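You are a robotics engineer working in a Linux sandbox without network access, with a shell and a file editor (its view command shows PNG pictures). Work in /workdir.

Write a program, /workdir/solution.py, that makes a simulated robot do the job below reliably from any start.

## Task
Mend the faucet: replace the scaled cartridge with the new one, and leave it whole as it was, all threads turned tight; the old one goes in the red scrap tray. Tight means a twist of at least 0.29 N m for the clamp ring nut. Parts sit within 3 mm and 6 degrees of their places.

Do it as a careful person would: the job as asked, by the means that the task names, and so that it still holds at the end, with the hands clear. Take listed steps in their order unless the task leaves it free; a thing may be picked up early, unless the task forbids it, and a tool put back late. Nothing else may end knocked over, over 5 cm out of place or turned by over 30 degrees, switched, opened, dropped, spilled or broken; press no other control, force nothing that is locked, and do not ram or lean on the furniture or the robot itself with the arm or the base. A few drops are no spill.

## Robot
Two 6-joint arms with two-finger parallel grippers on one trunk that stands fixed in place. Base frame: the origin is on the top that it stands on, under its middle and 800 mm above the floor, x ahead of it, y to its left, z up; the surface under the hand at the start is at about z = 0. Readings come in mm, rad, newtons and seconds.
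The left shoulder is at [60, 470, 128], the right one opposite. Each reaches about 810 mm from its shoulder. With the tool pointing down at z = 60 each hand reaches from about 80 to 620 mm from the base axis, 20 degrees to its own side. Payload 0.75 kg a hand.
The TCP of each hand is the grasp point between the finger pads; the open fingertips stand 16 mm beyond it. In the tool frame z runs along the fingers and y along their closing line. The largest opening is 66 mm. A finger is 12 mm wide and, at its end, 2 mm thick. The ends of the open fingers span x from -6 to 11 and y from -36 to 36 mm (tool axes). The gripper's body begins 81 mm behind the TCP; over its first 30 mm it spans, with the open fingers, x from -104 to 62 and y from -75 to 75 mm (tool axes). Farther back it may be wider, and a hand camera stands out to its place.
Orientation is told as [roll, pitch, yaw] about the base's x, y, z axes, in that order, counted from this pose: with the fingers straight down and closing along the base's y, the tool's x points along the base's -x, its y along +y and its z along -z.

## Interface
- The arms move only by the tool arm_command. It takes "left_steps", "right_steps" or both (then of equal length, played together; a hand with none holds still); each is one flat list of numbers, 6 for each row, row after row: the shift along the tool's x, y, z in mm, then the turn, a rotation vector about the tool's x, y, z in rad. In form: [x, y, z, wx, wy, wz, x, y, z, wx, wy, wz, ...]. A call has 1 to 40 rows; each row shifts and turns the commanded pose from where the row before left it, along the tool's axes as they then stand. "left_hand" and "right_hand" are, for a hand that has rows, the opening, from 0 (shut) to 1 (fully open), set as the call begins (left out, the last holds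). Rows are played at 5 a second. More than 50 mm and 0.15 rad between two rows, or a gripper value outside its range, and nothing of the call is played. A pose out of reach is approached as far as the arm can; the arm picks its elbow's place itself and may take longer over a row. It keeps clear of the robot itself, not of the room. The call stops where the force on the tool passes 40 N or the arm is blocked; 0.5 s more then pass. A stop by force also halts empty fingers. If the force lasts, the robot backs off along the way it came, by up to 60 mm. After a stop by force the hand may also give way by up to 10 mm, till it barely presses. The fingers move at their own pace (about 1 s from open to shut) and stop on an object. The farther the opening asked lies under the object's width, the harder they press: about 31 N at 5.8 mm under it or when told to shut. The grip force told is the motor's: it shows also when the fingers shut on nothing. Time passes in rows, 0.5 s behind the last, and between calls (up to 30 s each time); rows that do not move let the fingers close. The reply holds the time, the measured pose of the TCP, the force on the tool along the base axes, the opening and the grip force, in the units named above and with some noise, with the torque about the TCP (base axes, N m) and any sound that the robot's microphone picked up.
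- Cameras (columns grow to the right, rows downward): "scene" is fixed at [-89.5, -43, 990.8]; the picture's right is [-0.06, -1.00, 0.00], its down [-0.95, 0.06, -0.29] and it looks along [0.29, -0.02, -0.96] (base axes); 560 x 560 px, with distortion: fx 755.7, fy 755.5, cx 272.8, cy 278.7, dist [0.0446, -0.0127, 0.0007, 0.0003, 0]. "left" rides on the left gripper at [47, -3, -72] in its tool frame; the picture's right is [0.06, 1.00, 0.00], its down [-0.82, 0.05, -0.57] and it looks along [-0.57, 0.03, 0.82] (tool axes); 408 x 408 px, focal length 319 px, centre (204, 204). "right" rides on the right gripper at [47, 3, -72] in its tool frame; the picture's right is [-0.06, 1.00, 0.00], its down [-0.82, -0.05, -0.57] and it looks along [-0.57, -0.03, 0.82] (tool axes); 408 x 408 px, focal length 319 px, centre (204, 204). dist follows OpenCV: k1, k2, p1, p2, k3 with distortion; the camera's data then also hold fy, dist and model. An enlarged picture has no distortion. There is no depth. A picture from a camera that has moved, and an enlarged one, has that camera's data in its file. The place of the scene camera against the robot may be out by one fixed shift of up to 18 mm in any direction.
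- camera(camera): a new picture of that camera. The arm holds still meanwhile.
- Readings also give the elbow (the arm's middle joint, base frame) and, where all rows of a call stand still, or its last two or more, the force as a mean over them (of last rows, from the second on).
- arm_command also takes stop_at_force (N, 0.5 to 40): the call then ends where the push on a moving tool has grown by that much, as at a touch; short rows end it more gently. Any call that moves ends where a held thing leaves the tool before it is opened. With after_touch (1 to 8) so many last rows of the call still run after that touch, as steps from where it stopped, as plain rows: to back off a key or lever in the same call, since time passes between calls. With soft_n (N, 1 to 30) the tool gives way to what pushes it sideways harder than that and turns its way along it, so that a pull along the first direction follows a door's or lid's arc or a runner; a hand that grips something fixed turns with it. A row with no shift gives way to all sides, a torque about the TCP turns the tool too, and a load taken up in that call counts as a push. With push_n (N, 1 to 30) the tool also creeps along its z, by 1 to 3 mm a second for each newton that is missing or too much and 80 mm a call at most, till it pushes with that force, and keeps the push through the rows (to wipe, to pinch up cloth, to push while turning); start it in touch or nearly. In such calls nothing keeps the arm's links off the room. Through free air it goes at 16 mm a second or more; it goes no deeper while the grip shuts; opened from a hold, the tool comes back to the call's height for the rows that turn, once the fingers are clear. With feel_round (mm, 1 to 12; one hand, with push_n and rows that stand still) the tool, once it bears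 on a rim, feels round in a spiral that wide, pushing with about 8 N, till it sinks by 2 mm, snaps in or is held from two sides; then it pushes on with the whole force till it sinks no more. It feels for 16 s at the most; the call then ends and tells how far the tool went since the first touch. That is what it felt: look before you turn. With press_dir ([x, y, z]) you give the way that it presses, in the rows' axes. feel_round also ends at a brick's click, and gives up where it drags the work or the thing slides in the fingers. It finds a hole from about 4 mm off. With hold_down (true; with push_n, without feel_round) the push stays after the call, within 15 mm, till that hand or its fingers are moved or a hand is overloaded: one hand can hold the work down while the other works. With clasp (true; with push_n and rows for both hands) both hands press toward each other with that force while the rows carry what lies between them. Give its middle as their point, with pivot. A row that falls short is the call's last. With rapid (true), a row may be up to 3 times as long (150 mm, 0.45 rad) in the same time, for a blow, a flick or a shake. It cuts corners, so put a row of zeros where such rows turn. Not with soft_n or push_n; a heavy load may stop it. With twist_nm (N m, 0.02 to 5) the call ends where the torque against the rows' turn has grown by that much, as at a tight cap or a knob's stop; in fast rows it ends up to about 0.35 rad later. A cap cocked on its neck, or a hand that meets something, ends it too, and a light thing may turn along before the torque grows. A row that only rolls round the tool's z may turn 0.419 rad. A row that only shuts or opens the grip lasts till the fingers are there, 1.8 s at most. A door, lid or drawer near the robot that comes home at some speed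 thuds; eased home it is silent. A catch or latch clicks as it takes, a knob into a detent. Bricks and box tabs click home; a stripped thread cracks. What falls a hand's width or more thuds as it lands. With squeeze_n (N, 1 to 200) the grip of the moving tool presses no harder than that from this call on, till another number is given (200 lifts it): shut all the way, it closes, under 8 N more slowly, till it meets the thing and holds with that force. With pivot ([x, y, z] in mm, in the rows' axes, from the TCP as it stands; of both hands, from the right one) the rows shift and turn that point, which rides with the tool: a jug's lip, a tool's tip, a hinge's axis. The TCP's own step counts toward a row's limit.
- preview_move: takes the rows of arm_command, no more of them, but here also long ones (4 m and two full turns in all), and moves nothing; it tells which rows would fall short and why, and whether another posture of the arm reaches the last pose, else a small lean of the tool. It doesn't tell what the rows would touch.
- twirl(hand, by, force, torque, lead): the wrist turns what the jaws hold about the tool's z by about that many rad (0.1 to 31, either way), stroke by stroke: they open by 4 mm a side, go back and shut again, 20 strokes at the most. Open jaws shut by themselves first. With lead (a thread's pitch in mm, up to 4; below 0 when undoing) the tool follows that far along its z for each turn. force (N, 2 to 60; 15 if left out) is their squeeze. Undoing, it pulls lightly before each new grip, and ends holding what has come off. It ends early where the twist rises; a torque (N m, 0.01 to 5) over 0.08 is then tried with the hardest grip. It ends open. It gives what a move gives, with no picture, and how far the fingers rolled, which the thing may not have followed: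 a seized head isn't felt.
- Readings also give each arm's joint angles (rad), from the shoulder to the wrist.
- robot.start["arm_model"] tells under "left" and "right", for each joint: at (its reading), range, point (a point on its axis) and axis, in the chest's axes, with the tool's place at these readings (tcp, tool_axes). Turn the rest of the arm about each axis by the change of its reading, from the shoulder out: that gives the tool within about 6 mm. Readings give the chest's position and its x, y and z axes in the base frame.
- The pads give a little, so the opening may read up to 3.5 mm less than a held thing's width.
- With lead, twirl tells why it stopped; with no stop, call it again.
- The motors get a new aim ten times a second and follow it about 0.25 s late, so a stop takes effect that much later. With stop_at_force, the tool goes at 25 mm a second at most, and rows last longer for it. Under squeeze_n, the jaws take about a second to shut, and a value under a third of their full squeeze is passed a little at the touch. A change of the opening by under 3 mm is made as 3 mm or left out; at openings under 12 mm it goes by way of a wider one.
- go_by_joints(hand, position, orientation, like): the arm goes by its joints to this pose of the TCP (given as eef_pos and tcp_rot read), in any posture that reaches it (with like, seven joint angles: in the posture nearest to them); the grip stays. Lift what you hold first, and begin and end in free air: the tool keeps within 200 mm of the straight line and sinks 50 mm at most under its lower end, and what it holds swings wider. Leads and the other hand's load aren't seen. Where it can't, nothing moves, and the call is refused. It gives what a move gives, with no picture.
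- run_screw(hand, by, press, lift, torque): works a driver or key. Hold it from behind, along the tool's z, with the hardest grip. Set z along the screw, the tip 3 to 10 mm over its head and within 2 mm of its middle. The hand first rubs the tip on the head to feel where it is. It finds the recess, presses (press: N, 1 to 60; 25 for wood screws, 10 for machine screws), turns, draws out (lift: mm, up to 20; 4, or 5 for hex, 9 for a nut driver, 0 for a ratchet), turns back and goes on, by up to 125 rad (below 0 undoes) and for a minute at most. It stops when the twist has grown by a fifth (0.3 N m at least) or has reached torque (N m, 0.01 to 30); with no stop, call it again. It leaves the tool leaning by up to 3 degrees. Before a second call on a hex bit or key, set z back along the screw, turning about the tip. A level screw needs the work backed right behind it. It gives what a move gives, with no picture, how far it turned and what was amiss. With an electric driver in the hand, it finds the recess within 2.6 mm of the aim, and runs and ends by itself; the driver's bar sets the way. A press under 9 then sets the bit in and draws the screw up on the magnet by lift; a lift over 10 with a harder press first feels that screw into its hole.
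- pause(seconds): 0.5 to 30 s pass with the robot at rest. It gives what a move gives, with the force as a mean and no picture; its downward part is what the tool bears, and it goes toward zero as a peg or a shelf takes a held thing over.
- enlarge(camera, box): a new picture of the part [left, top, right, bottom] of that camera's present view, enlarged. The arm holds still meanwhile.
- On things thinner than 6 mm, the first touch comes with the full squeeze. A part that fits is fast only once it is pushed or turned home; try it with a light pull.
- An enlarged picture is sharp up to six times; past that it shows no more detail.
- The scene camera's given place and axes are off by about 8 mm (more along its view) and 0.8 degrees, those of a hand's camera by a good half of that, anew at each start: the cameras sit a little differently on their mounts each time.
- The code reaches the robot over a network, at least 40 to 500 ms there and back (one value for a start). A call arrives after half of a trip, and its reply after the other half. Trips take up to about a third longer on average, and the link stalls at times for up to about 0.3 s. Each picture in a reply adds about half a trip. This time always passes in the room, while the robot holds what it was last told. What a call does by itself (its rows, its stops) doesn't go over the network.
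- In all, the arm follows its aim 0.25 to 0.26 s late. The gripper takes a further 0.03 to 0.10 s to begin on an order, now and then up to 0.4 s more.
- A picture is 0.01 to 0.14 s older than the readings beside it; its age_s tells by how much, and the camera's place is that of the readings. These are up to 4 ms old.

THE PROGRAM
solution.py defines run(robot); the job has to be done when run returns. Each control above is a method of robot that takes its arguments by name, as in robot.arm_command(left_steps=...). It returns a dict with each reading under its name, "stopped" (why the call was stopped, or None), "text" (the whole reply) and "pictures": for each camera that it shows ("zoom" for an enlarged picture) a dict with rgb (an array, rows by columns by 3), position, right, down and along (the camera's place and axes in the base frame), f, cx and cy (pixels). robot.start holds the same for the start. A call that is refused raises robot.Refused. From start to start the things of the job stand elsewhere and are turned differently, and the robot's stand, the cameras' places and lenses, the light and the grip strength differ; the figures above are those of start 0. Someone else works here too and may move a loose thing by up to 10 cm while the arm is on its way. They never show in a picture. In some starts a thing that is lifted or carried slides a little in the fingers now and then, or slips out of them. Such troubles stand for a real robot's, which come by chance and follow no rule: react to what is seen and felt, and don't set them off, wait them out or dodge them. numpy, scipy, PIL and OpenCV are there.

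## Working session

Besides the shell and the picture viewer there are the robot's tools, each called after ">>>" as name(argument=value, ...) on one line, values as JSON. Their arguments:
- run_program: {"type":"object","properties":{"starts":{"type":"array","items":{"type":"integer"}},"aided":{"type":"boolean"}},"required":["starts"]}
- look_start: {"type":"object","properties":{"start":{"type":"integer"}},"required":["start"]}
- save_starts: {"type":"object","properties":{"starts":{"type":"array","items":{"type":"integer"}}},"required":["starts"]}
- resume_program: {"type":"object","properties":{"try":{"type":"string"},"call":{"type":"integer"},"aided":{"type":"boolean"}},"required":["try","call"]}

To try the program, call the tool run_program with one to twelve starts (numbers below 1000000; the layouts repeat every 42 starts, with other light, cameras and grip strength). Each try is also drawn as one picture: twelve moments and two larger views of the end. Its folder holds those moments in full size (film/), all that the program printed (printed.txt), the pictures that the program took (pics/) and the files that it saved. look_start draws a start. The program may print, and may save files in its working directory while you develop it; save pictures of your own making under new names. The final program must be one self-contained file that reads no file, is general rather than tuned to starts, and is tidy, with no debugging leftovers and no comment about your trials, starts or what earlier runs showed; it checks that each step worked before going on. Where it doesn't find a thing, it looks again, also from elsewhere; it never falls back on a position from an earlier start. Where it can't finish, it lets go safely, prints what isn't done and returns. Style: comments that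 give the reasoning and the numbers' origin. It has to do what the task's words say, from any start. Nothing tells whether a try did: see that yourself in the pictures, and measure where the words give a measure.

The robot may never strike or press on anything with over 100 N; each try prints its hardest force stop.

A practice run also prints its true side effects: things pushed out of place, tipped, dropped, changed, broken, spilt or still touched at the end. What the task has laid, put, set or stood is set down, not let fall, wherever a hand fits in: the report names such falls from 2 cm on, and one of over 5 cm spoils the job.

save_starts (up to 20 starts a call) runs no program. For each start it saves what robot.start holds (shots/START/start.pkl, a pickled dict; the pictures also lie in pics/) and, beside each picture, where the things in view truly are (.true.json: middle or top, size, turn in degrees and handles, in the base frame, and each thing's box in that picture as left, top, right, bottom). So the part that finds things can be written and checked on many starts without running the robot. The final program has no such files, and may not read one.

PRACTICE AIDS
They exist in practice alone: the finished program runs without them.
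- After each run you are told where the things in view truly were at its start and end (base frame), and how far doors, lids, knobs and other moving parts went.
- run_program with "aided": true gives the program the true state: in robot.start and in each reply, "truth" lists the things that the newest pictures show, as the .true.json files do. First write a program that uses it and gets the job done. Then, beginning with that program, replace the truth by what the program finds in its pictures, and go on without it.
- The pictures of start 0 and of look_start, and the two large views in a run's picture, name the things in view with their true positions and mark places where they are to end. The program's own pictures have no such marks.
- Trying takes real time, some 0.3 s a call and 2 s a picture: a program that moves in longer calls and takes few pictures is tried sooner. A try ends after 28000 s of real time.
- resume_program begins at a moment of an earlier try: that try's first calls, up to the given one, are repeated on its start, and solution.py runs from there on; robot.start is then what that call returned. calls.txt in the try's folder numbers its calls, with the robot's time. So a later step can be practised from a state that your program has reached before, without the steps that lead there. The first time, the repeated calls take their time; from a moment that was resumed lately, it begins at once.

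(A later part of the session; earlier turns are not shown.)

```bash
cd /workdir && cat dev/src/00*.py dev/src/10_geom.py dev/src/20_picture.py dev/src/30_board.py
```

```text
import functools
import math

import cv2
import numpy as np
from scipy.optimize import minimize
from scipy.spatial import ConvexHull
from scipy.spatial.transform import Rotation

# Units: mm, rad, N. Unless said otherwise, places are in the BENCH frame: its origin is on the
# table under the faucet's axis, z is up and the spout points along -y.

inv = np.linalg.inv
norm = np.linalg.norm
UP = np.array([0.0, 0.0, 1.0])
TOOL_DOWN = np.diag([-1.0, 1.0, -1.0])      # the tool's axes at roll = pitch = yaw = 0


class Mishap(Exception):
    """A step that did not work this time; the text says what was seen or felt."""


def turn(vector):
    return cv2.Rodrigues(np.asarray(vector, float))[0]


def turn_vector(matrix):
    return Rotation.from_matrix(matrix).as_rotvec()


def pose(axes, place):
    result = np.eye(4)
    result[:3, :3], result[:3, 3] = axes, place
    return result


def flat_pose(x, y, yaw=0.0, z=0.0):
    return pose(turn([0, 0, yaw]), [x, y, z])


def down_pose(x, y, z, yaw):
    """The tool with its fingers straight down; at yaw 0 they close along y."""
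    return pose(turn([0, 0, yaw]) @ TOOL_DOWN, [x, y, z])


def nudged(start, step):
    """A pose shifted by step[:3] and turned about its own origin by step[3:], in outer axes."""
    return pose(turn(step[3:]) @ start[:3, :3], start[:3, 3] + step[:3])


def shifted(start, x=0.0, y=0.0, z=0.0):
    return pose(start[:3, :3], start[:3, 3] + [x, y, z])


def gap(goal, start):
    """The step that nudges start into goal."""
    return np.r_[goal[:3, 3] - start[:3, 3], turn_vector(goal[:3, :3] @ start[:3, :3].T)]


def apply(frame, points):
    return np.asarray(points, float) @ frame[:3, :3].T + frame[:3, 3]


def unit(vectors):
    return vectors / (norm(vectors, axis=-1, keepdims=True) + 1e-12)


def wrap(angle, period=2 * math.pi):
    return (angle + period / 2) % period - period / 2


def heading(frame):
    """The yaw of a frame, read from its y axis, which an upright part and the tool share."""
    return math.atan2(-frame[0, 1], frame[1, 1])


def tilt_of(frame):
    return math.acos(np.clip(frame[2, 2], -1, 1))


def ring(radius, z, count=24):
    angles = np.arange(count) * 2 * math.pi / count
    return np.c_[radius * np.cos(angles), radius * np.sin(angles), np.full(count, float(z))]


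def cylinder(radius, bottom, top):
    return np.vstack([ring(radius, bottom), ring(radius, top)])


def box(xs, ys, zs):
    return np.array([[x, y, z] for x in xs for y in ys for z in zs], float)


# ---------------------------------------------------------------------------------------------
# Pictures
# ---------------------------------------------------------------------------------------------

def sample(image, pixels):
    """Bilinear samples at an (n, m, 2) array of pixels."""
    pixels = np.asarray(pixels, np.float32)
    return cv2.remap(image, pixels[..., 0], pixels[..., 1], cv2.INTER_LINEAR,
                     borderMode=cv2.BORDER_REPLICATE)


def blur(image, sigma):
    return cv2.GaussianBlur(image, (0, 0), sigma)


def ramp(values, low, high):
    return np.clip((values - low) / (high - low), 0, 1)


# What a surface looks like. ANY is for chrome that mirrors the board, OTHER for unknown ground.
ANY, PLAIN, COBALT, BRASS, RED, BOARD_BLUE, OTHER = range(7)


class Picture:
    """A pinhole picture. Its pose starts as the robot told it and is corrected by its owner."""

    def __init__(self, data):
        self.f, self.size = data["f"], data["rgb"].shape[0]
        self.centre = np.array([data["cx"], data["cy"]]) - 0.5      # told from the pixel's corner
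        rgb = data["rgb"]
        if data.get("dist") is not None:
            cx, cy = self.centre
            lens = np.array([[self.f, 0, cx], [0, data.get("fy", self.f), cy], [0, 0, 1]])
            ideal = np.array([[self.f, 0, cx], [0, self.f, cy], [0, 0, 1]])
            rgb = cv2.undistort(rgb, lens, np.asarray(data["dist"], float), None, ideal)
        self.rgb = rgb.astype(np.float32)
        axes = np.column_stack([data["right"], data["down"], data["along"]])
        self.pose = pose(Rotation.from_matrix(axes).as_matrix(), data["position"])
        # Ratios of the colours stay the same in a shadow, unlike the brightness.
        smooth = blur(self.rgb, 0.9) + 6
        self.blue = np.log(smooth[..., 2] / smooth[..., 0])
        self.deep = np.log(smooth[..., 2] / smooth[..., 1])
        self.warm = np.log(smooth[..., 0] / smooth[..., 1])
        self.light = smooth.mean(2)
        self.board_blue = self._board_level()
        self.hidden = np.zeros(self.blue.shape, np.uint8)           # behind the hand's own fingers

    def _board_level(self):
        """The board is by far the largest blue thing: about 0.8 to 1.2, by the colour cast."""
        counts, edges = np.histogram(self.blue[self.light > 25], 45, (0.6, 1.5))
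        if counts.sum() < 300:
            return 1.0
        return float(edges[np.convolve(counts, np.ones(7), "same").argmax()]) + 0.01

    def colours(self):
        """How well each pixel fits each colour. Against the board's log(blue / green), the new
        cartridge lies 0.2 to 0.45 higher, grey and brown things 0.3 to 0.7 lower, brass over 1."""
        board = (np.abs(self.blue - self.board_blue) < 0.12) & (self.light > 25)
        level = np.clip(np.median(self.deep[board]), 0.42, 0.6) if board.sum() > 2000 else 0.5
        cobalt, pale = ramp(self.deep - level, 0.08, 0.24), ramp(level - self.deep, 0.12, 0.32)
        brass = ramp(level - self.deep, 0.8, 1.05)
        red = ramp(self.warm, 0.45, 0.7) * (1 - brass)
        plain = pale * (1 - brass - red)
        board = 1 - cobalt - pale
        return np.stack([0 * pale, plain, cobalt, brass, red, board, plain + board], -1).astype(np.float32)

    def project(self, points, camera=None):
        camera = self.pose if camera is None else camera
        local = (np.asarray(points, float) - camera[:3, 3]) @ camera[:3, :3]
        return self.f * local[..., :2] / np.maximum(local[..., 2:], 1.0) + self.centre

    def depth(self, points, camera=None):
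        camera = self.pose if camera is None else camera
        return (np.asarray(points, float) - camera[:3, 3]) @ camera[:3, 2]

    def rays(self, pixels):
        local = (np.asarray(pixels, float) - self.centre) / self.f
        return np.concatenate([local, np.ones_like(local[..., :1])], -1) @ self.pose[:3, :3].T

    def at_height(self, pixels, z):
        rays = self.rays(pixels)
        reach = (z - self.pose[2, 3]) / np.minimum(rays[..., 2:], -1e-3)
        return self.pose[:3, 3] + reach * rays

    def inside(self, pixels, margin=3):
        return ((pixels > margin) & (pixels < self.size - 1 - margin)).all(-1)

    def lookup(self, image, pixels):
        index = np.clip(np.rint(pixels), 0, self.size - 1).astype(int)
        return image[index[..., 1], index[..., 0]]

    def paint(self, canvas, points, value, camera=None):
        """Fills the outline of a convex solid on a canvas of any scale."""
        camera = self.pose if camera is None else camera
        local = (points - camera[:3, 3]) @ camera[:3, :3]
        near = local[:, 2] < 10
        if near.all():
            return
        if near.any():      # cut off what lies behind the lens
            behind, ahead = local[near][:, None], local[~near][None]
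            share = (10 - behind[..., 2:]) / (ahead[..., 2:] - behind[..., 2:])
            local = np.vstack([local[~near], (behind + share * (ahead - behind)).reshape(-1, 3)])
        pixels = self.f * local[:, :2] / local[:, 2:] + self.centre
        pixels = (pixels + 0.5) * canvas.shape[0] / self.size - 0.5
        cv2.fillConvexPoly(canvas, cv2.convexHull(np.rint(pixels * 8).astype(np.int32)), value,
                           cv2.LINE_8, 3)

    def outline(self, solids, margin=0, camera=None):
        mask = np.zeros(self.blue.shape, np.uint8)
        for solid in solids:
            self.paint(mask, solid, 1, camera)
        return cv2.dilate(mask, np.ones((2 * margin + 1,) * 2, np.uint8)) if margin else mask

    def normals(self, points, tangents, camera=None):
        """Where the points of an edge fall in the picture, and the edge's normals there."""
        pixels = self.project(points, camera)
        along = unit(self.project(points + 0.1 * tangents, camera) - pixels)
        return pixels, np.c_[-along[:, 1], along[:, 0]]


# ---------------------------------------------------------------------------------------------
# The work board and the faucet's base plate: the gauge that every camera is set by
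# ---------------------------------------------------------------------------------------------

# Sizes as measured in pictures from many sides.
BOARD_X, BOARD_Y, BOARD_TOP = (-95.0, 175.0), (-300.0, 280.0), 9.0
PLATE_X, PLATE_Y, PLATE_TOP = (-49.9, 49.9), (-104.9, 54.8), 23.0
BOARD = box(BOARD_X, BOARD_Y, (0, BOARD_TOP))
PLATE = box(PLATE_X, PLATE_Y, (BOARD_TOP, PLATE_TOP))
BODY = [cylinder(32, PLATE_TOP, 27), cylinder(27.5, PLATE_TOP, 94), box((-15, 15), (-112, 0), (45, 72))]
WHOLE_FAUCET = BODY + [cylinder(27.5, 84, 112), cylinder(18, 112, 144), box((-11, 11), (-86, 0), (132, 149))]


def slab_edges(xs, ys, zs, rounding, eye, spacing):
    """The outline of a slab with rounded edges as seen from eye: points, tangents, outward normals."""
    parts = []
    for axis, side in ((0, 0), (0, 1), (1, 0), (1, 1)):
        out, along = np.eye(3)[axis] * (2 * side - 1), np.eye(3)[1 - axis]
        low, high = (ys, xs)[axis]
        level = (xs, ys)[axis][side]
        side_seen = (eye[axis] - level) * out[axis] > -rounding
        z = zs[0] + rounding if side_seen else zs[1] - rounding
        core = np.abs(out) * level - out * rounding + UP * z
        normal = unit(np.cross(along, eye - core))
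        normal *= np.sign(normal @ out)
        points = core + normal * rounding + np.arange(low + 6, high - 5, spacing)[:, None] * along
        parts.append(np.hstack([points, np.tile(np.r_[along, normal], (len(points), 1))]))
    return np.vstack(parts)


def board_edges(picture, reach, covers):
    """Finds the borders of the blue within reach pixels of where the picture's pose puts them.

    Returns the model's points, the pixels found and the normals (toward the blue)."""
    eye = picture.pose[:3, 3]
    rim = slab_edges(BOARD_X, BOARD_Y, (0, BOARD_TOP), 1.5, eye, 4.0)
    rim[:, 6:] *= -1
    model = np.vstack([rim, slab_edges(PLATE_X, PLATE_Y, (BOARD_TOP, PLATE_TOP), 2.0, eye, 3.0)])
    blocked = picture.outline(covers, 5) | picture.hidden
    pixels = picture.project(model[:, :3])
    keep = (picture.depth(model[:, :3]) > 20) & picture.inside(pixels) & (picture.lookup(blocked, pixels) == 0)
    # The plate hides the rim of the board behind it from a low eye.
    keep[:len(rim)] &= picture.lookup(picture.outline([PLATE], 4), pixels[:len(rim)]) == 0
    model = model[keep]
    if len(model) < 8:
        return np.zeros((0, 3)), np.zeros((0, 2)), np.zeros((0, 2))
    points = model[:, :3]
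    pixels, normals = picture.normals(points, model[:, 3:6])
    normals *= np.sign(((picture.project(points + model[:, 6:]) - pixels) * normals).sum(1))[:, None]

    def across(image, middles, steps):
        return sample(image, middles[:, None] + steps[None, :, None] * normals[:, None])

    steps = np.arange(-reach - 4, reach + 4.01, 0.5)
    blue = across(picture.blue, pixels, steps)
    inner, outer = blue[:, 16:], blue[:, :-16]
    score = np.minimum(inner - outer, 0.6) * (np.abs(inner - picture.board_blue) < 0.25)
    score *= across(picture.warm, pixels, steps)[:, :-16] < 0.55            # not the red tray
    score += 0.3 * np.clip(blue[:, 10:-6] - blue[:, 6:-10], 0, 0.5) - 0.1 * np.abs(steps[8:-8]) / reach
    found = pixels + steps[8:-8][score.argmax(1)][:, None] * normals
    # To a fraction of a pixel: the share of blue in each sample, with the other colour nulled.
    steps = np.arange(-3.5, 3.51, 0.25)
    for _ in range(2):
        colours = across(picture.rgb, found, steps)
        level = colours[..., 2] - colours[..., 0] * np.exp(across(picture.blue, found, np.array([-3.0])))
        low, high = level[:, :4].mean(1, keepdims=True), level[:, -4:].mean(1, keepdims=True)
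        share = np.clip((level - low) / np.maximum(high - low, 1.0), -0.2, 1.2)
        found = found + np.clip(5.25 * (0.5 - share[:, 4:-4].mean(1)), -1.5, 1.5)[:, None] * normals
    good = (score.max(1) > 0.3) & picture.inside(found) & (picture.lookup(blocked, found) == 0)
    return points[good], found[good], normals[good]


def edge_errors(picture, camera, points, pixels, normals):
    """The edges' misses in pixels, and their derivatives by a nudge of the camera."""
    offset = points - camera[:3, 3]
    local = offset @ camera[:3, :3]
    flat = local[:, :2] / local[:, 2:]
    errors = ((picture.f * flat + picture.centre - pixels) * normals).sum(1)
    slope = np.c_[normals, -(normals * flat).sum(1)] * (picture.f / local[:, 2:]) @ camera[:3, :3].T
    return errors, np.c_[-slope, np.cross(slope, offset)]


def rough_align(picture, covers, spread):
    """Slides a drawing of the board over the blurred picture; works from some 60 pixels off."""
    size = 136
    seen = (picture.blue > picture.board_blue - 0.28).astype(np.float32)
    known = ((picture.hidden == 0) & (picture.warm < 0.55) & (picture.light > 16)).astype(np.float32)
    seen, known = (cv2.resize(a, (size, size), interpolation=cv2.INTER_AREA) for a in (seen, known))
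    start, step = picture.pose, np.zeros(6)

    def misses(step):
        canvas = np.zeros((size, size), np.float32)
        for solid, value in [(BOARD, 1), (PLATE, 0)] + [(cover, 0) for cover in covers]:
            picture.paint(canvas, solid, value, nudged(start, step))
        return (canvas - seen) * known

    probes = np.diag([4.0, 4.0, 4.0, 0.015, 0.015, 0.015])
    for sigma in (12, 12, 8, 8, 5, 5, 3, 3, 2, 2):
        errors = blur(misses(step), sigma).ravel()
        slopes = np.array([blur(misses(step + p) - misses(step - p), sigma).ravel() / (2 * p.sum())
                           for p in probes])
        weights = 0.2 / (1 + (errors / 0.3) ** 2)
        step -= np.linalg.solve((slopes * weights) @ slopes.T + np.diag(spread ** -2.0),
                                (slopes * weights) @ errors + step / spread ** 2)
    picture.pose = nudged(start, step)


def align(picture, covers, spread, reaches=(12, 5, 3)):
    """Corrects a picture's pose by the board's edges. Returns how many of them fit."""
    start, fitting = picture.pose, 0
    for reach in reaches:
        edges = board_edges(picture, reach, covers)
        for _ in range(5):
            errors, slopes = edge_errors(picture, picture.pose, *edges)
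            weights = 2 / (1 + (errors / (0.15 * reach)) ** 2)
            step = np.linalg.solve((slopes.T * weights) @ slopes + np.diag(spread ** -2.0),
                                   (slopes.T * weights) @ errors + gap(picture.pose, start) / spread ** 2)
            picture.pose = nudged(picture.pose, -step)
            fitting = int((np.abs(errors) < 1).sum())
    return fitting


def find_bench(picture):
    """The bench frame in the base frame and the count of edge points that bear it out, or None.

    The picture (with its pose in the base frame) is laid onto the board's plane, and a drawing of
    the board is tried there in every place and turn. The base plate lies off the board's middle,
    so its edges tell the two ends apart."""
    cell, half, told = 5.0, 150, picture.pose
    axis = (np.arange(2 * half) - half) * cell
    ground = np.stack(np.meshgrid(axis + 250, axis, [BOARD_TOP], indexing="ij"), -1)[:, :, 0]
    pixels = picture.project(ground)
    blue = sample(picture.blue, pixels) - picture.board_blue
    bare = (blue < -0.6) & (sample(picture.light, pixels) > 75) & (sample(picture.warm, pixels) < 0.4)
    votes = np.where(np.abs(blue) < 0.25, 1.0, np.where(bare, -1.0, -0.15))     # dark: an arm in the way
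    votes = (votes * (picture.inside(pixels) & (picture.depth(ground) > 20))).astype(np.float32)
    grid = np.stack(np.meshgrid(*[np.arange(-80, 81) * cell] * 2, [0.0], indexing="ij"), -1)[:, :, 0]
    best, middle = 1200, None                       # at least a quarter of the board must show
    for yaw in np.radians(np.arange(-90, 90, 2.0)):
        x, y = np.abs(np.moveaxis(grid @ turn([0, 0, yaw]), -1, 0)[:2])
        outside = np.maximum(x - np.ptp(BOARD_X) / 2, y - np.ptp(BOARD_Y) / 2)
        drawing = np.where(outside < 0, 1.0, np.where(outside < 25, -0.5, 0.0))
        scores = cv2.matchTemplate(votes, drawing.astype(np.float32), cv2.TM_CCORR)
        i, j = np.unravel_index(scores.argmax(), scores.shape)
        if scores[i, j] > best:
            best, middle = scores[i, j], flat_pose(*ground[i + 80, j + 80, :2], yaw)
    if middle is None:
        return None
    results = []
    spread = np.array([25, 25, 20, 0.03, 0.03, 0.05])
    for end in (0, math.pi):
        picture.pose = inv(middle @ flat_pose(0, 0, end) @ flat_pose(-np.mean(BOARD_X), -np.mean(BOARD_Y))) @ told
        rough_align(picture, WHOLE_FAUCET, spread)
        results.append((align(picture, WHOLE_FAUCET, spread), picture.pose))
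    fitting, picture.pose = max(results, key=lambda result: result[0])
    bench = told @ inv(picture.pose)
    return flat_pose(bench[0, 3], bench[1, 3], heading(bench)), fitting

cat: 'dev/src/00*.py': No such file or directory
```

```bash
cd /workdir && cat dev/src/35_things.py
```

```text
# ---------------------------------------------------------------------------------------------
# The things of the job, and how they are found
# ---------------------------------------------------------------------------------------------

class Body:
    """Something that takes up room: convex solids, given by their corners, and a pose."""

    def __init__(self, solids, where=None):
        self.solids, self.pose = solids, where
        self.planes = [np.unique(ConvexHull(solid).equations.round(4), axis=0) for solid in solids]

    def covers(self):
        return [apply(self.pose, solid) for solid in self.solids]

    def lift(self, points, radii):
        """How far each ball must rise to be over the body; -inf where it passes beside it."""
        needed = np.full(points.shape[:-1], -np.inf)
        for planes in self.planes:
            normals = planes[:, :3] @ self.pose[:3, :3].T
            depths = radii[..., None] - (points - self.pose[:3, 3]) @ normals.T - planes[:, 3]
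            steps = depths / np.where(np.abs(normals[:, 2]) < 1e-6, 1e-6, normals[:, 2])
            roof = normals[:, 2] > -1e-6
            leave, enter = steps[..., roof].min(-1), steps[..., ~roof].max(-1)
            needed = np.maximum(needed, np.where(leave > enter, leave, -np.inf))
        return needed


class Thing(Body):
    """A body that the cameras look for. Its origin is the middle of its foot, z its axis.

    skin lists (convex corners, colour, side). A patch with a side, given as a point and a normal,
    is drawn over the core when that side faces the eye, else under it. mark is the colour that it
    is spotted by, postures are the ways it can lie, and turns is how many yaws are worth trying."""

    def __init__(self, name, solids, skin, mark, turns, postures=(np.eye(4),)):
        super().__init__(solids)
        self.name, self.skin, self.mark, self.turns, self.postures = name, skin, mark, turns, postures
        self.points = np.vstack([patch[0] for patch in skin])
        self.ends = np.cumsum([0] + [len(patch[0]) for patch in skin])
        corners = np.vstack(solids)
        self.middle = (corners.min(0) + corners.max(0)) / 2
        self.height = corners[:, 2].max()
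        self.bulk = np.vstack([solid.mean(0) + (solid - solid.mean(0)) * [share, share, 1]
                               for solid in solids for share in (1, 0.55, 0.1)])

    def centre(self):
        return apply(self.pose, self.middle)

    def draw(self, canvas, pixels, eye):
        facing = [0 if side is None else np.sign((eye - side[0]) @ side[1]) for _, _, side in self.skin]
        for i in sorted(range(len(facing)), key=lambda i: (facing[i], facing[i] * i or i)):
            corners = pixels[self.ends[i]:self.ends[i + 1]]
            corners = corners - 0.45 * unit(corners - corners.mean(0))      # the fill takes in its border
            cv2.fillConvexPoly(canvas, cv2.convexHull(np.rint(corners * 16).astype(np.int32)),
                               self.skin[i][1], cv2.LINE_8, 4)


class Part(Thing):
    """A part of the faucet; its lever or lug points along its -y.

    seat is the height of its foot when it is home. It is gripped with the TCP `grip` over its
    foot, where the opening reads `width`, at one of the tool's `yaws` in its frame."""

    def __init__(self, *look, seat, grip, width, yaws):
        super().__init__(*look)
        self.seat, self.grip, self.width, self.yaws = seat, grip, width, np.radians(yaws)

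    def lying(self):
        return tilt_of(self.pose) > 0.8


def top(z):
    return UP * z, UP


def tipped(angle, lift):
    """A posture at rest: turned about x by the angle, with the origin that high."""
    return pose(turn([angle, 0, 0]), UP * lift)


# All sizes are fitted to the parts' outlines in pictures; heights and widths agree with touch.

def make_cartridge(name, colour):
    body, collar = cylinder(17.4, 0, 44.5), cylinder(11.1, 44.5, 54)
    stem, lug = box((-4.5, 4.5), (-4.5, 4.5), (54, 74)), box((-4.2, 4.2), (-20.8, -17), (24.5, 33))
    skin = [(body, colour, None), (lug, PLAIN, (np.array([0, -14.0, 0]), np.array([0, -1.0, 0]))),
            (collar, PLAIN, top(44.5)), (stem, PLAIN, top(54))]
    return Part(name, [body, collar, stem], skin, colour, 24, (np.eye(4), tipped(math.pi / 2, 17.4)),
                seat=61, grip=73, width=8, yaws=[90, 0, 180, -90])


def make_nut():
    wall = cylinder(24.3, 0, 22)
    skin = [(wall, PLAIN, None), (ring(24.7, 22, 36), BRASS, top(22)), (ring(11.5, 22), ANY, top(22))]
    return Part("clamp ring nut", [wall], skin, BRASS, 1, seat=87, grip=20, width=48.2, yaws=range(0, 360, 30))


def make_dome():
    wall, cap = cylinder(27.5, 0, 25), np.vstack([ring(27.6, 25, 36), ring(15.5, 36)])
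    skin = [(wall, ANY, None), (cap, PLAIN, top(25)), (ring(13, 36), ANY, top(36))]
    return Part("dome cover", [np.vstack([wall, cap])], skin, PLAIN, 1,
                seat=84, grip=21, width=53.5, yaws=range(0, 360, 30))


def make_handle():
    hub, crown = cylinder(18, 0, 19), np.vstack([ring(18, 19), ring(15, 22)])
    lever = np.vstack([box((-8, 8), [-15], (11, 18)), box((-7, 7), [-85], (20, 27))])
    skin = [(hub, ANY, None), (lever, ANY, None), (lever[1::2], PLAIN, top(22)), (crown, PLAIN, top(19)),
            (ring(3, 22, 12) - [5, 0, 0], RED, top(22)), (ring(3, 22, 12) + [5, 0, 0], COBALT, top(22))]
    # Off its rest it tips over the hub's rim onto the end of the lever.
    return Part("handle", [np.vstack([hub, crown]), lever], skin, PLAIN, 24, (np.eye(4), tipped(0.29, 5.1)),
                seat=122, grip=20, width=35, yaws=[-90, 90])


TRAY_FLOOR = 4.0


def make_tray():
    shell = box((-49, 49), (-54, 54), (0, 28))
    walls = [box((x - 2, x + 2), (-55, 55), (0, 28)) for x in (-48, 48)]
    walls += [box((-50, 50), (y - 2, y + 2), (0, 28)) for y in (-53, 53)]
    return Thing("scrap tray", walls, [(shell, RED, None)], RED, 24)


def make_faucet():
    """Unlike the others, its origin is on the table: the bench frame, until someone moves it."""
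    return Thing("faucet", [PLATE] + BODY, [(PLATE, PLAIN, None)] + [(solid, ANY, None) for solid in BODY], PLAIN, 24,
                 (tipped(0, -BOARD_TOP),))


class Match:
    """Scores drawings of a thing against one picture, in a window around where it may be.

    A drawn pixel gains where the picture has its colour and not that of the ground behind."""

    WINDOW = 150

    def __init__(self, thing, picture, ground, where, room=1.5):
        self.thing, self.picture = thing, picture
        pixels = picture.project(apply(where, thing.points))
        low, high = np.clip([pixels.min(0), pixels.max(0)], -40, picture.size + 40)
        span = room * (high - low).max() + 8
        self.corner, self.scale = (low + high - span) / 2, self.WINDOW / span
        grid = self.corner + np.stack(np.meshgrid(*[np.arange(self.WINDOW)] * 2), -1) / self.scale
        seen = picture.inside(grid, 1) & (picture.lookup(picture.hidden, grid) == 0)
        behind = picture.lookup(ground, grid)
        fits = np.stack([sample(picture.colours[..., c], grid) for c in range(OTHER + 1)], -1)
        self.telling = np.repeat(seen[..., None], OTHER + 1, -1)
        self.telling[..., ANY] = False
        self.gains = (fits - np.take_along_axis(fits, behind[..., None], -1)) * self.telling
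        self.telling[..., PLAIN] &= behind == BOARD_BLUE
        self.index = np.arange(self.WINDOW ** 2) * (OTHER + 1)

    def labels(self, where):
        canvas = np.zeros((self.WINDOW,) * 2, np.uint8)
        pixels = (self.picture.project(apply(where, self.thing.points)) - self.corner) * self.scale
        self.thing.draw(canvas, np.clip(pixels, -2000, 2000), (self.picture.pose[:3, 3] - where[:3, 3]) @ where[:3, :3])
        return canvas

    def gain(self, where):
        """In pixels of the picture."""
        return self.gains.take(self.index + self.labels(where).ravel()).sum() / self.scale ** 2

    def possible(self, where):
        """The gain of a perfect match, counting what has the thing's colours just outside it."""
        labels = self.labels(where)
        drawn = np.zeros_like(labels)
        pixels = (self.picture.project(apply(where, self.thing.points)) - self.corner) * self.scale
        for start, end in zip(self.thing.ends, self.thing.ends[1:]):
            cv2.fillConvexPoly(drawn, cv2.convexHull(np.clip(pixels[start:end], -2000, 2000).astype(np.int32)), 1)
        around = cv2.dilate(drawn, np.ones((21, 21), np.uint8)) > cv2.dilate(drawn, np.ones((5, 5), np.uint8))
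        stray = np.maximum(self.gains[..., self.thing.mark], 0)[around].sum()
        return (self.telling.take(self.index + labels.ravel()).sum() + stray) / self.scale ** 2


def fit_pose(thing, sights, start, freedoms, stiffness=0.0, patience=60):
    """Moves a thing along its freedoms (rows of nudges about its middle) till its drawing fits.

    sights lists (picture, ground). Returns the pose and the quality of the match, from 0 to 1."""
    freedoms, to_middle = np.asarray(freedoms, float), pose(np.eye(3), thing.middle)
    where, amounts = start, np.zeros(len(freedoms))

    def moved(amounts):
        return nudged(start @ to_middle, amounts @ freedoms) @ inv(to_middle)

    for size in (1.0, 0.4):
        matches = [Match(thing, picture, ground, where) for picture, ground in sights]
        full = sum(match.possible(where) for match in matches) + 50

        def cost(amounts):
            there = moved(amounts)
            return stiffness * amounts @ amounts - sum(match.gain(there) for match in matches) / full

        corners = amounts + size * np.vstack([np.eye(len(amounts)), -np.ones(len(amounts)) / 2])
        amounts = minimize(cost, amounts, method="Nelder-Mead", options={
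            "initial_simplex": corners, "xatol": 0.02, "fatol": 1e-3, "maxfev": patience * len(amounts)}).x
        where = moved(amounts)
    return where, sum(match.gain(where) for match in matches) / (sum(match.possible(where) for match in matches) + 50)


def ground_of(picture, covers):
    """The colour that each pixel would have without the thing that is looked for."""
    bare = (picture.outline([BOARD]) > picture.outline(covers, 2)).astype(np.uint8)
    return np.where(cv2.erode(bare, np.ones((5, 5), np.uint8)), BOARD_BLUE, OTHER).astype(np.uint8)


def resting_freedoms(thing, where):
    """A thing at rest can slide and turn, and roll if it lies on its side."""
    freedoms = [[4, 0, 0, 0, 0, 0], [0, 4, 0, 0, 0, 0]]
    if thing.turns > 1 or tilt_of(where) > 0.8:
        freedoms.append([0, 0, 0, 0, 0, 0.15])
    return freedoms


def spun(thing, where, angle):
    """The pose turned about the vertical through the thing's middle."""
    to_middle = pose(np.eye(3), thing.middle)
    return nudged(where @ to_middle, np.r_[0, 0, 0, 0, 0, angle]) @ inv(to_middle)


def best_posture(thing, sights, place):
    """Tries every posture and yaw of a thing with its middle over a place on some surface."""
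    results = []
    for posture in thing.postures:
        level = place(apply(posture, thing.middle)[2])
        start = shifted(posture, *(level - apply(posture, thing.middle) * [1, 1, 0]))
        count = 24 if tilt_of(posture) > 0.8 else thing.turns
        for _ in range(2):
            matches = [Match(thing, picture, ground, start, 2.2) for picture, ground in sights]
            tries = [spun(thing, start, 2 * math.pi * i / count) for i in range(count)]
            start = max(tries, key=lambda where: sum(match.gain(where) for match in matches))
            start, quality = fit_pose(thing, sights, start, resting_freedoms(thing, start), patience=35)
        results.append((start, quality))
    return max(results, key=lambda result: result[1])


def blobs(thing, picture, ground, ignored):
    """The middles of patches with the thing's mark that are of about its size, largest first."""
    fits = picture.colours
    gain = fits[..., thing.mark] - np.take_along_axis(fits, ground[..., None], -1)[..., 0]
    mask = ((gain > 0.4) & (picture.hidden == 0) & (picture.outline(ignored, 2) == 0)).astype(np.uint8)
    mask = cv2.morphologyEx(mask, cv2.MORPH_OPEN, np.ones((3, 3), np.uint8))
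    _, _, stats, middles = cv2.connectedComponentsWithStats(cv2.morphologyEx(mask, cv2.MORPH_CLOSE, np.ones((9, 9), np.uint8)))
    found = []
    for area, middle in sorted(zip(stats[1:, cv2.CC_STAT_AREA], middles[1:]), key=lambda blob: -blob[0]):
        point = picture.at_height(middle, BOARD_TOP + thing.middle[2])
        # 250 square mm is a third of the smallest mark, the new cartridge's from straight above.
        if picture.depth(point) < 1300 and area * (picture.depth(point) / picture.f) ** 2 > 250:
            found.append(middle)
    return found[:5]
```

```bash
cd /workdir && cat dev/src/40_model.py dev/src/50_arm.py
```

```text
# ---------------------------------------------------------------------------------------------
# Where a hand truly is
# ---------------------------------------------------------------------------------------------

JOINTS = [0, 1, 3, 4, 5, 6]         # of the seven that are told, the third is a dummy
FULL_OPENING = 66.0
# Corners of an open finger's outline as its camera sees it (tool frame, the finger at +y): back
# of the outer edge, outer tip, near and far corner of the tip, back of the far edge.
FINGER = np.array([[13.26, 42.85, -6], [8.31, 35.0, 16], [8.31, 33.41, 16], [-1.81, 33.41, 16],
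                   [-8.84, 34.43, -14]])


def finger_corners(sign, opening):
    return (FINGER + [0, (opening - FULL_OPENING) / 2, 0]) * [1, sign, 1]


def finger_edges():
    """Points and tangents along the outline of both open fingers."""
    points, tangents = [], []
    for sign in (-1, 1):
        corners = finger_corners(sign, FULL_OPENING)
        for a, b, count, margin in ((0, 1, 14, 0.06), (2, 3, 8, 0.15), (3, 4, 18, 0.06)):
            points.append(corners[a] + np.linspace(margin, 1 - margin, count)[:, None] * (corners[b] - corners[a]))
            tangents.append(np.tile(unit(corners[b] - corners[a]) * sign, (count, 1)))
    return np.vstack(points), np.vstack(tangents)


class Chain:
    """The arm's geometry as the robot tells it, in the base frame."""

    def __init__(self, start, side):
        told = start["arm_model"][side]
        chest = pose(np.array(start["chest axes"]).T, start["chest position"])
        self.home = np.array(told["at"])[JOINTS]
        self.limits = np.array(told["range"])[JOINTS]
        self.points = apply(chest, np.array(told["point"])[JOINTS])
        self.axes = unit(np.array(told["axis"])[JOINTS] @ chest[:3, :3].T)
        self.tool = chest @ pose(Rotation.from_matrix(np.array(told["tool_axes"]).T).as_matrix(), told["tcp"])
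        self.shoulder = self.points[1]

    def links(self, q):
        """The tool's pose, and a point and the direction of each joint's axis."""
        frame, points, axes = np.eye(4), np.zeros((6, 3)), np.zeros((6, 3))
        for i in range(6):
            points[i], axes[i] = frame[:3, :3] @ self.points[i] + frame[:3, 3], frame[:3, :3] @ self.axes[i]
            spin = turn(self.axes[i] * (q[i] - self.home[i]))
            frame = frame @ pose(spin, self.points[i] - spin @ self.points[i])
        return frame @ self.tool, points, axes

    def forward(self, q):
        return self.links(q)[0]

    def jacobian(self, q):
        tool, points, axes = self.links(q)
        return np.vstack([np.cross(axes, tool[:3, 3] - points).T, axes.T])

    def inverse(self, goal, q):
        """The joints for a pose, in the posture of q; None where it is out of reach."""
        q = np.array(q, float)
        for _ in range(60):
            tool, points, axes = self.links(q)
            step = np.linalg.lstsq(np.vstack([np.cross(axes, tool[:3, 3] - points).T, axes.T]),
                                   gap(goal, tool), rcond=None)[0]
            largest = np.abs(step).max()
            q += step * min(1.0, 0.25 / (largest + 1e-12))
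            if largest < 1e-5:
                return q
        return None

    def weight_torques(self, q):
        """N m at each joint from rough link masses; sag and flex both grow with it."""
        tool, points, axes = self.links(q)
        masses = ((0.8, (points[1] + points[2]) / 2, 1), (0.8, (points[2] + points[4]) / 2, 2),
                  (0.9, apply(tool, [-10, 0, -115]), 5))
        torques = np.zeros(6)
        for mass, place, last in masses:
            lever = place - points[:last + 1]
            torques[:last + 1] += 0.00981 * mass * (axes[:last + 1, 1] * lever[:, 0] - axes[:last + 1, 0] * lever[:, 1])
        return torques


class View:
    """A hand camera's picture, with the joint readings that it was taken at."""

    def __init__(self, picture, q, opening, covers):
        self.picture, self.q, self.opening, self.covers = picture, q, opening, covers
        self.edges = None
        self.slack = np.zeros(6)        # what the arm's model leaves unexplained in this one view


class Calibration:
    """Maps joint readings to the true poses of the tool and its camera in the bench frame.

    The readings are off by a fixed angle at each joint and by a little flex, and the camera sits
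    some mm off its mount. All of it is fitted to the board's edges and the fingers' outline."""

    OFFSETS, MOUNT, BENCH, FLEX = slice(0, 6), slice(6, 12), slice(12, 16), slice(16, 18)
    SPREAD = np.r_[0.02, 0.02, 0.02, 0.05, 0.04, 0.05, 6, 6, 8, 0.01, 0.01, 0.01, 25, 25, 3, 0.03, 0.0015, 0.008]
    SLACK = np.array([0.25, 0.25, 0.25, 0.001, 0.001, 0.001])

    def __init__(self, chain, mount, bench):
        self.chain, self.told_mount, self.told_bench = chain, mount, bench
        self.x = np.zeros(len(self.SPREAD))
        self.views, self.fingers = [], None

    def offsets(self, q, x=None):
        x = self.x if x is None else x
        offsets = x[self.OFFSETS].copy()
        offsets[[1, 4]] += x[self.FLEX] * (self.chain.weight_torques(q)[[1, 4]] - [7.0, 0.0])
        return offsets

    def bench(self, x=None):
        dx, dy, dz, yaw = (self.x if x is None else x)[self.BENCH]
        return self.told_bench @ flat_pose(dx, dy, yaw, dz)

    def mount(self, x=None):
        return nudged(self.told_mount, (self.x if x is None else x)[self.MOUNT])

    def tool(self, q, x=None):
        return inv(self.bench(x)) @ self.chain.forward(q + self.offsets(q, x))

    def camera(self, q, x=None):
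        return self.tool(q, x) @ self.mount(x)

    def readings_for(self, tool, near):
        """The readings at which the tool truly has this pose; None where it is out of reach."""
        q = self.chain.inverse(self.bench() @ tool, near + self.offsets(near))
        return None if q is None else q - self.offsets(q)

    def place(self, view):
        """Gives a view its camera's pose and marks what the fingers hide in it."""
        picture = view.picture
        picture.pose = nudged(self.camera(view.q), view.slack)
        picture.hidden[:] = 0
        for sign in (-1, 1):
            back, outer, near, far, root = picture.project(finger_corners(sign, view.opening), self.mount())
            outline = np.array([outer + 600 * unit(back - outer), outer, near, far, far + 600 * unit(root - far)])
            cv2.fillConvexPoly(picture.hidden, np.clip(outline, -9000, 9000).astype(np.int32), 1)
        picture.hidden = cv2.dilate(picture.hidden, np.ones((9 if self.fingers else 41,) * 2, np.uint8))

    def find_fingers(self):
        """The fingers stay put from view to view, so the mean of the views shows them alone."""
        views = [view for view in self.views if view.opening > FULL_OPENING - 1]
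        picture = views[0].picture
        mean = np.mean([view.picture.rgb[..., 2] for view in views], 0)
        points, tangents = finger_edges()
        mount = self.mount()
        normals = picture.normals(points, tangents, mount)[1]
        if self.fingers is None:
            span = np.arange(-24, 24.1, 1.5)
            shifts = np.stack(np.meshgrid(span[3:-3], span[3:-3], span), -1).reshape(-1, 3) @ mount[:3, :3].T
            pixels, shade = picture.project(points - shifts[:, None], mount), blur(np.log(mean + 5), 2)
            contrast = (sample(shade, pixels + 4 * normals) - sample(shade, pixels - 4 * normals)).mean(1)
            self.x[6:9] += shifts[contrast.argmax()]
        pixels = picture.project(points, self.mount())
        steps = np.arange(-7, 7.01, 0.25)
        profile = cv2.blur(sample(mean, pixels[:, None] + steps[None, :, None] * normals[:, None]), (5, 1))
        rise = np.maximum(profile[:, 4:] - profile[:, :-4], 0)
        rise = np.maximum(rise - 0.5 * rise.max(1, keepdims=True), 1e-6)
        self.fingers = (picture, points, pixels + (rise @ steps[2:-2] / rise.sum(1))[:, None] * normals, normals)

    def fit(self, tolerance, rounds=3):
        """Gauss-Newton over all views, with each view's own slack eliminated."""
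        probes = np.diag(self.SPREAD * 1e-3)
        for _ in range(rounds):
            matrix, pull, parts = np.diag(self.SPREAD ** -2.0), -self.x / self.SPREAD ** 2, []
            for view in self.views:
                camera = self.camera(view.q)
                by_x = np.array([gap(self.camera(view.q, self.x + p), camera) / p.sum() for p in probes]).T
                errors, slopes = edge_errors(view.picture, nudged(camera, view.slack), *view.edges)
                weights = 2 / max(1.0, tolerance) ** 2 / (1 + (errors / tolerance) ** 2)
                own = (slopes.T * weights) @ slopes
                own_pull = own @ view.slack - (slopes.T * weights) @ errors
                soften = inv(np.eye(6) + own * self.SLACK ** 2)
                matrix += by_x.T @ soften @ own @ by_x
                pull += by_x.T @ soften @ own_pull
                parts.append((view, by_x, own, own_pull))
            if self.fingers:
                errors, slopes = edge_errors(self.fingers[0], self.mount(), *self.fingers[1:])
                weights = 1 / (1 + errors ** 2)
                matrix[self.MOUNT, self.MOUNT] += (slopes.T * weights) @ slopes
                pull[self.MOUNT] -= (slopes.T * weights) @ errors
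            step = np.linalg.solve(matrix, pull)
            self.x += step
            for view, by_x, own, own_pull in parts:
                view.slack = np.linalg.solve(own + np.diag(self.SLACK ** -2.0), own_pull - own @ by_x @ step)
        for view in self.views:
            self.place(view)

    def refine(self, reaches, views=None):
        for reach in reaches:
            for view in self.views if views is None else views:
                self.place(view)
                view.edges = board_edges(view.picture, reach, view.covers)
            self.fit(max(0.4, 0.15 * reach), 2)

    def add_rough(self, view):
        """Takes in a view while the model is still rough."""
        self.place(view)
        picture = view.picture
        spread = np.array([25, 25, 12, 0.06, 0.06, 0.06]) * (0.5 if self.views else 1.0)
        rough_align(picture, view.covers, spread)
        align(picture, view.covers, spread, (14, 8))
        view.edges = board_edges(picture, 6, view.covers)
        self.views.append(view)
        for tolerance in (30, 8, 3):
            self.fit(tolerance, 2)

    def misfit(self):
        """The worst view's share of edge points that the model misses by over a pixel."""
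        shares = []
        for view in self.views:
            errors = edge_errors(view.picture, self.camera(view.q), *view.edges)[0]
            shares.append(np.mean(np.abs(errors) > 1.2) if len(errors) > 40 else 1.0)
        return max(shares)




# ---------------------------------------------------------------------------------------------
# Moving a soft arm
# ---------------------------------------------------------------------------------------------

PAD = np.array([3.3, 0.0, 0.0])     # the middle of the finger pads lies a little off the TCP


def hand_shape(opening):
    """Balls (x, y, z, radius) that take in the hand: fingers, rail, both cameras and the wrist."""
    finger = np.array([[3, 1, 11, 5], [3, 2, 2, 8], [3, 5, -12, 12], [-6, 8, -32, 14], [12, 8, -32, 14],
                       [-16, 11, -56, 16], [16, 11, -56, 16], [0, 11, -72, 18]]) + [0, opening / 2, 0, 0]
    rail = [[x, y, -98, 17] for x in (-12, 12) for y in range(-60, 61, 20)]
    cameras = [[48, 0, -86, 17]] + [[x, y, z, 20] for x, z in ((-75, -106), (-106, -116)) for y in (-12, 12)]
    wrist = [[-10, 0, z, 48] for z in (-150, -200)]
    return np.vstack([finger, finger * [1, -1, 1, 1], rail, cameras, wrist])


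class Arm:
    """One arm, steered joint by joint, so that sag, friction and pushes can be allowed for.

    A joint is a spring between its aim and where it is. It trails the aim by its sag plus a band
    of friction in the direction of travel, and presses by whatever the aim lies beyond that."""

    STIFFNESS = np.array([60.0, 130.0, 100.0, 10.0, 37.0, 10.0])        # N m / rad
    SAG = np.array([0, -2.5, -2.5, 0, 0, 0]) * 1e-3                     # rad per N m of weight
    BAND = np.array([4.5, 11.5, 8.5, 3, 2.5, 5]) * 1e-3                 # rad
    REACH = 596             # shoulder to wrist; the arm is straight at 606

    def __init__(self, robot, side):
        self.robot, self.side = robot, side
        self.sign = 1 if side == "left" else -1
        self.chain = Chain(robot.start, side)
        self.load = self.grasp = self.width = None      # the part in hand, its pose in the tool's frame
        self.sounds = ""
        self.read(robot.start)
        self.mount = inv(self.chain.forward(self.q)) @ Picture(robot.start["pictures"][side]).pose
        self.model = None
        self.aim, self.commanded = self.q.copy(), self.chain.forward(self.q)
        self.way = np.zeros(6)                  # the direction in which each joint was last driven
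        self.parked = False

    def read(self, reply):
        told = pose(Rotation.from_euler("xyz", reply[self.side + "_tcp_rot"]).as_matrix() @ TOOL_DOWN,
                    reply[self.side + "_eef_pos"])
        joints = np.array(reply[self.side + "_joint angles"])[JOINTS]
        self.q = self.chain.inverse(told, joints)       # the pose is told more finely than the joints
        if self.q is None:
            self.q = joints
        self.opening = reply[self.side + "_width"]
        self.force = np.array(reply[self.side + "_contact_force"])
        self.twist = reply[self.side + "_moment"][2]
        self.sounds += str(reply.get("heard") or "")
        if self.load is not None:
            self.load.pose = self.tool() @ self.grasp

    def tool(self):
        return self.model.tool(self.q)

    def shape(self):
        balls = hand_shape(self.opening)
        if self.load is None:
            return balls
        return np.vstack([balls, np.c_[apply(self.grasp, self.load.bulk), np.zeros(len(self.load.bulk))]])

    def solve(self, tool, near=None):
        """The joint readings for a true pose, or None where the arm does not get there with ease."""
        wrist = apply(self.model.bench() @ tool, [0, 0, -200])
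        if norm(wrist - self.chain.shoulder) > self.REACH:
            return None
        if near is None:        # start from a posture that faces the goal, with the elbow up
            x, y = (wrist - self.chain.shoulder)[:2]
            near = np.array([math.atan2(y, x) * self.chain.axes[0, 2], 0.2, 1.5, 0.0, 1.4, 0.0])
            now = self.chain.forward(near)
            near[5] = self.chain.links(near)[2][5] @ turn_vector((self.model.bench() @ tool @ inv(now))[:3, :3])
        q = self.model.readings_for(tool, near)
        if q is None:
            return None
        q[5] = wrap(q[5])
        usual = abs(q[3]) < 1.4 and q[4] > 0.25         # away from the wrist's flip
        return q if usual and (np.abs(q - self.chain.limits.mean(1)) < np.ptp(self.chain.limits, axis=1) / 2 - 0.04).all() else None

    def lag(self, q, way):
        return self.SAG * self.chain.weight_torques(q) + self.BAND * way

    def jump(self, told):
        """Goes to a pose as the robot reads it. This also makes the commanded pose known."""
        angles = Rotation.from_matrix(told[:3, :3] @ TOOL_DOWN).as_euler("xyz")
        self.read(self.robot.go_by_joints(hand=self.side, position=told[:3, 3].tolist(), orientation=angles.tolist()))
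        self.aim, self.commanded = self.chain.inverse(told, self.q), told

    def play(self, aims, **options):
        """Drives the joints' aims through a list."""
        rows, reached, last, commanded = [], [], self.aim, self.commanded
        for aim in aims:
            step = gap(self.chain.forward(aim), self.chain.forward(last))
            count = int(max(norm(step[:3]) / 42, norm(step[3:]) / 0.135, abs(aim[5] - last[5]) / 0.135)) + 1
            for share in np.arange(1, count + 1) / count:
                between = last + share * (aim - last)
                row = inv(commanded) @ self.chain.forward(between)
                # The robot keeps a row to 0.1 mm and 0.01 degrees; the next row makes up the rest.
                shift, spin = row[:3, 3].round(1), np.radians(np.degrees(turn_vector(row[:3, :3])).round(2))
                commanded = commanded @ pose(turn(spin), shift)
                rows.append(np.r_[shift, spin])
                reached.append((between, commanded))
            last = aim
        self.parked = False
        for first in range(0, len(rows), 40):
            reply = self.robot.arm_command(**{self.side + "_steps": np.ravel(rows[first:first + 40]).tolist()}, **options)
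            self.read(reply)
            self.aim, self.commanded = reached[first:first + 40][-1]
            if reply["stopped"]:        # the robot now holds the arm where it is
                self.way = np.zeros(6)
                self.aim = self.q + self.lag(self.q, self.way)
                self.commanded = self.chain.forward(self.aim)
            if self.load is not None and self.opening < self.width - 4:
                part, self.load = self.load, None
                raise Mishap("the %s slipped out of the fingers" % part.name)
            if reply["stopped"]:
                raise Mishap("the %s arm was stopped: %s" % (self.side, reply["stopped"]))

    def follow(self, path, extra=0.0):
        """Drives the joints themselves along a list of angles."""
        aims, last = [], self.q
        for q in path:
            self.way = np.where(np.abs(q - last) > 0.0012, np.sign(q - last), self.way)
            aims.append(q + self.lag(q, self.way) + extra)
            last = q
        self.play(aims + aims[-1:] * 2)

    def line(self, start, goal, q, stride=15.0):
        """Joint angles along the short, straight way between two true poses; None if out of reach."""
        step, path = gap(goal, start), []
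        count = int(max(norm(step[:3]) / stride, norm(step[3:]) / 0.12)) + 1
        for share in np.arange(1, count + 1) / count:
            q = self.solve(nudged(start, share * step), q)
            if q is None:
                return None
            path.append(q)
        return path

    def move(self, goal, stride=15.0):
        path = self.line(self.tool(), goal, self.q, stride)
        if path is None:
            raise Mishap("a pose is out of the %s arm's reach" % self.side)
        self.follow(path)

    def trim(self, goal, point):
        """Puts a point of the tool over its goal with the wrist alone, which has little friction."""
        tool = self.tool()
        slopes = self.chain.jacobian(self.q + self.model.offsets(self.q))[:, 3:]
        spin = self.model.bench()[:3, :3].T @ slopes[3:]
        shift = self.model.bench()[:3, :3].T @ slopes[:3] + np.cross(spin.T, tool[:3, :3] @ point).T
        miss = np.r_[(apply(goal, point) - apply(tool, point))[:2], gap(goal, tool)[3:] @ tool[:3, 2]]
        step = np.r_[0, 0, 0, np.linalg.lstsq(np.vstack([shift[:2], tool[:3, 2] @ spin]), miss, rcond=0.001)[0]]
        step = np.clip(step, -0.03, 0.03) * (np.abs(step) > [1, 1, 1, 0.0015, 0.0015, 0.008])
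        way = np.where(step != 0, np.sign(step), self.way)
        aim = self.aim + 0.6 * (step + self.BAND * (way - self.way))
        self.way = way
        self.play([aim] * 2)

    def settle(self, goal, point=PAD, within=0.8):
        """Closes in on a pose until a point of the tool is over its place within so many mm."""
        q = self.solve(goal, self.q)
        if q is None:
            raise Mishap("a pose is out of the %s arm's reach" % self.side)
        self.way[:3] = 0        # aims in the middle of the bands, so that the big joints do not creep
        self.play([np.r_[(q + self.lag(q, self.way))[:3], self.aim[3:]]] * 2)
        for _ in range(5):
            tool = self.tool()
            if norm((apply(goal, point) - apply(tool, point))[:2]) < within and abs(gap(goal, tool)[5]) < 0.02:
                break
            self.trim(goal, point)

    def relax(self):
        """Takes off whatever the arm presses with."""
        self.way = np.zeros(6)
        self.play([self.q + self.lag(self.q, self.way)] * 2)

    def give(self, force):
        """How far the aims must lead for the tool to push up with this force (N)."""
        return self.chain.jacobian(self.q)[2] * force * 1e-3 / self.STIFFNESS

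    def slide(self, goal, most, stride=4.0, until=None):
        """Goes straight up or down to a pose in short steps, pushing harder where it sticks.

        Returns whether it got there, or heard the sound `until`, with no more than `most` N."""
        height, force, self.sounds = self.tool()[2, 3], 0.0, ""
        sense = np.sign(goal[2, 3] - height)
        for _ in range(60):
            left = sense * (goal[2, 3] - height)
            if left < 1.0 or (until and until in self.sounds):
                return True
            ahead = shifted(goal, z=-sense * max(0.0, left - stride))
            q, further = self.solve(ahead, self.q), self.solve(shifted(ahead, z=-1), self.q)
            if q is None or further is None:
                raise Mishap("a pose is out of the %s arm's reach" % self.side)
            self.way = np.clip(sense * (q - further) / 0.0005, -1, 1)
            self.play([q + self.lag(q, self.way) + self.give(sense * force)] * 2)
            gained, height = sense * (self.tool()[2, 3] - height), self.tool()[2, 3]
            if gained > 0.7:
                force = max(0.0, force - 0.4 * max(0.0, gained - 2))        # the arm gives 0.4 N / mm
            elif until and until in self.sounds:
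                return True
            elif force >= most or abs(self.force[2]) > 31:                  # the robot stops at 40 N
                break
            else:
                force = min(most, force + 1.5 + 0.15 * force)
        return False

    def grip(self, opening):
        self.load = None
        self.play([self.aim] * 2, **{self.side + "_hand": opening / FULL_OPENING})

    def view(self, covers=()):
        view = View(Picture(self.robot.camera(camera=self.side)["pictures"][self.side]), self.q, self.opening, covers)
        self.model.place(view)
        return view
```

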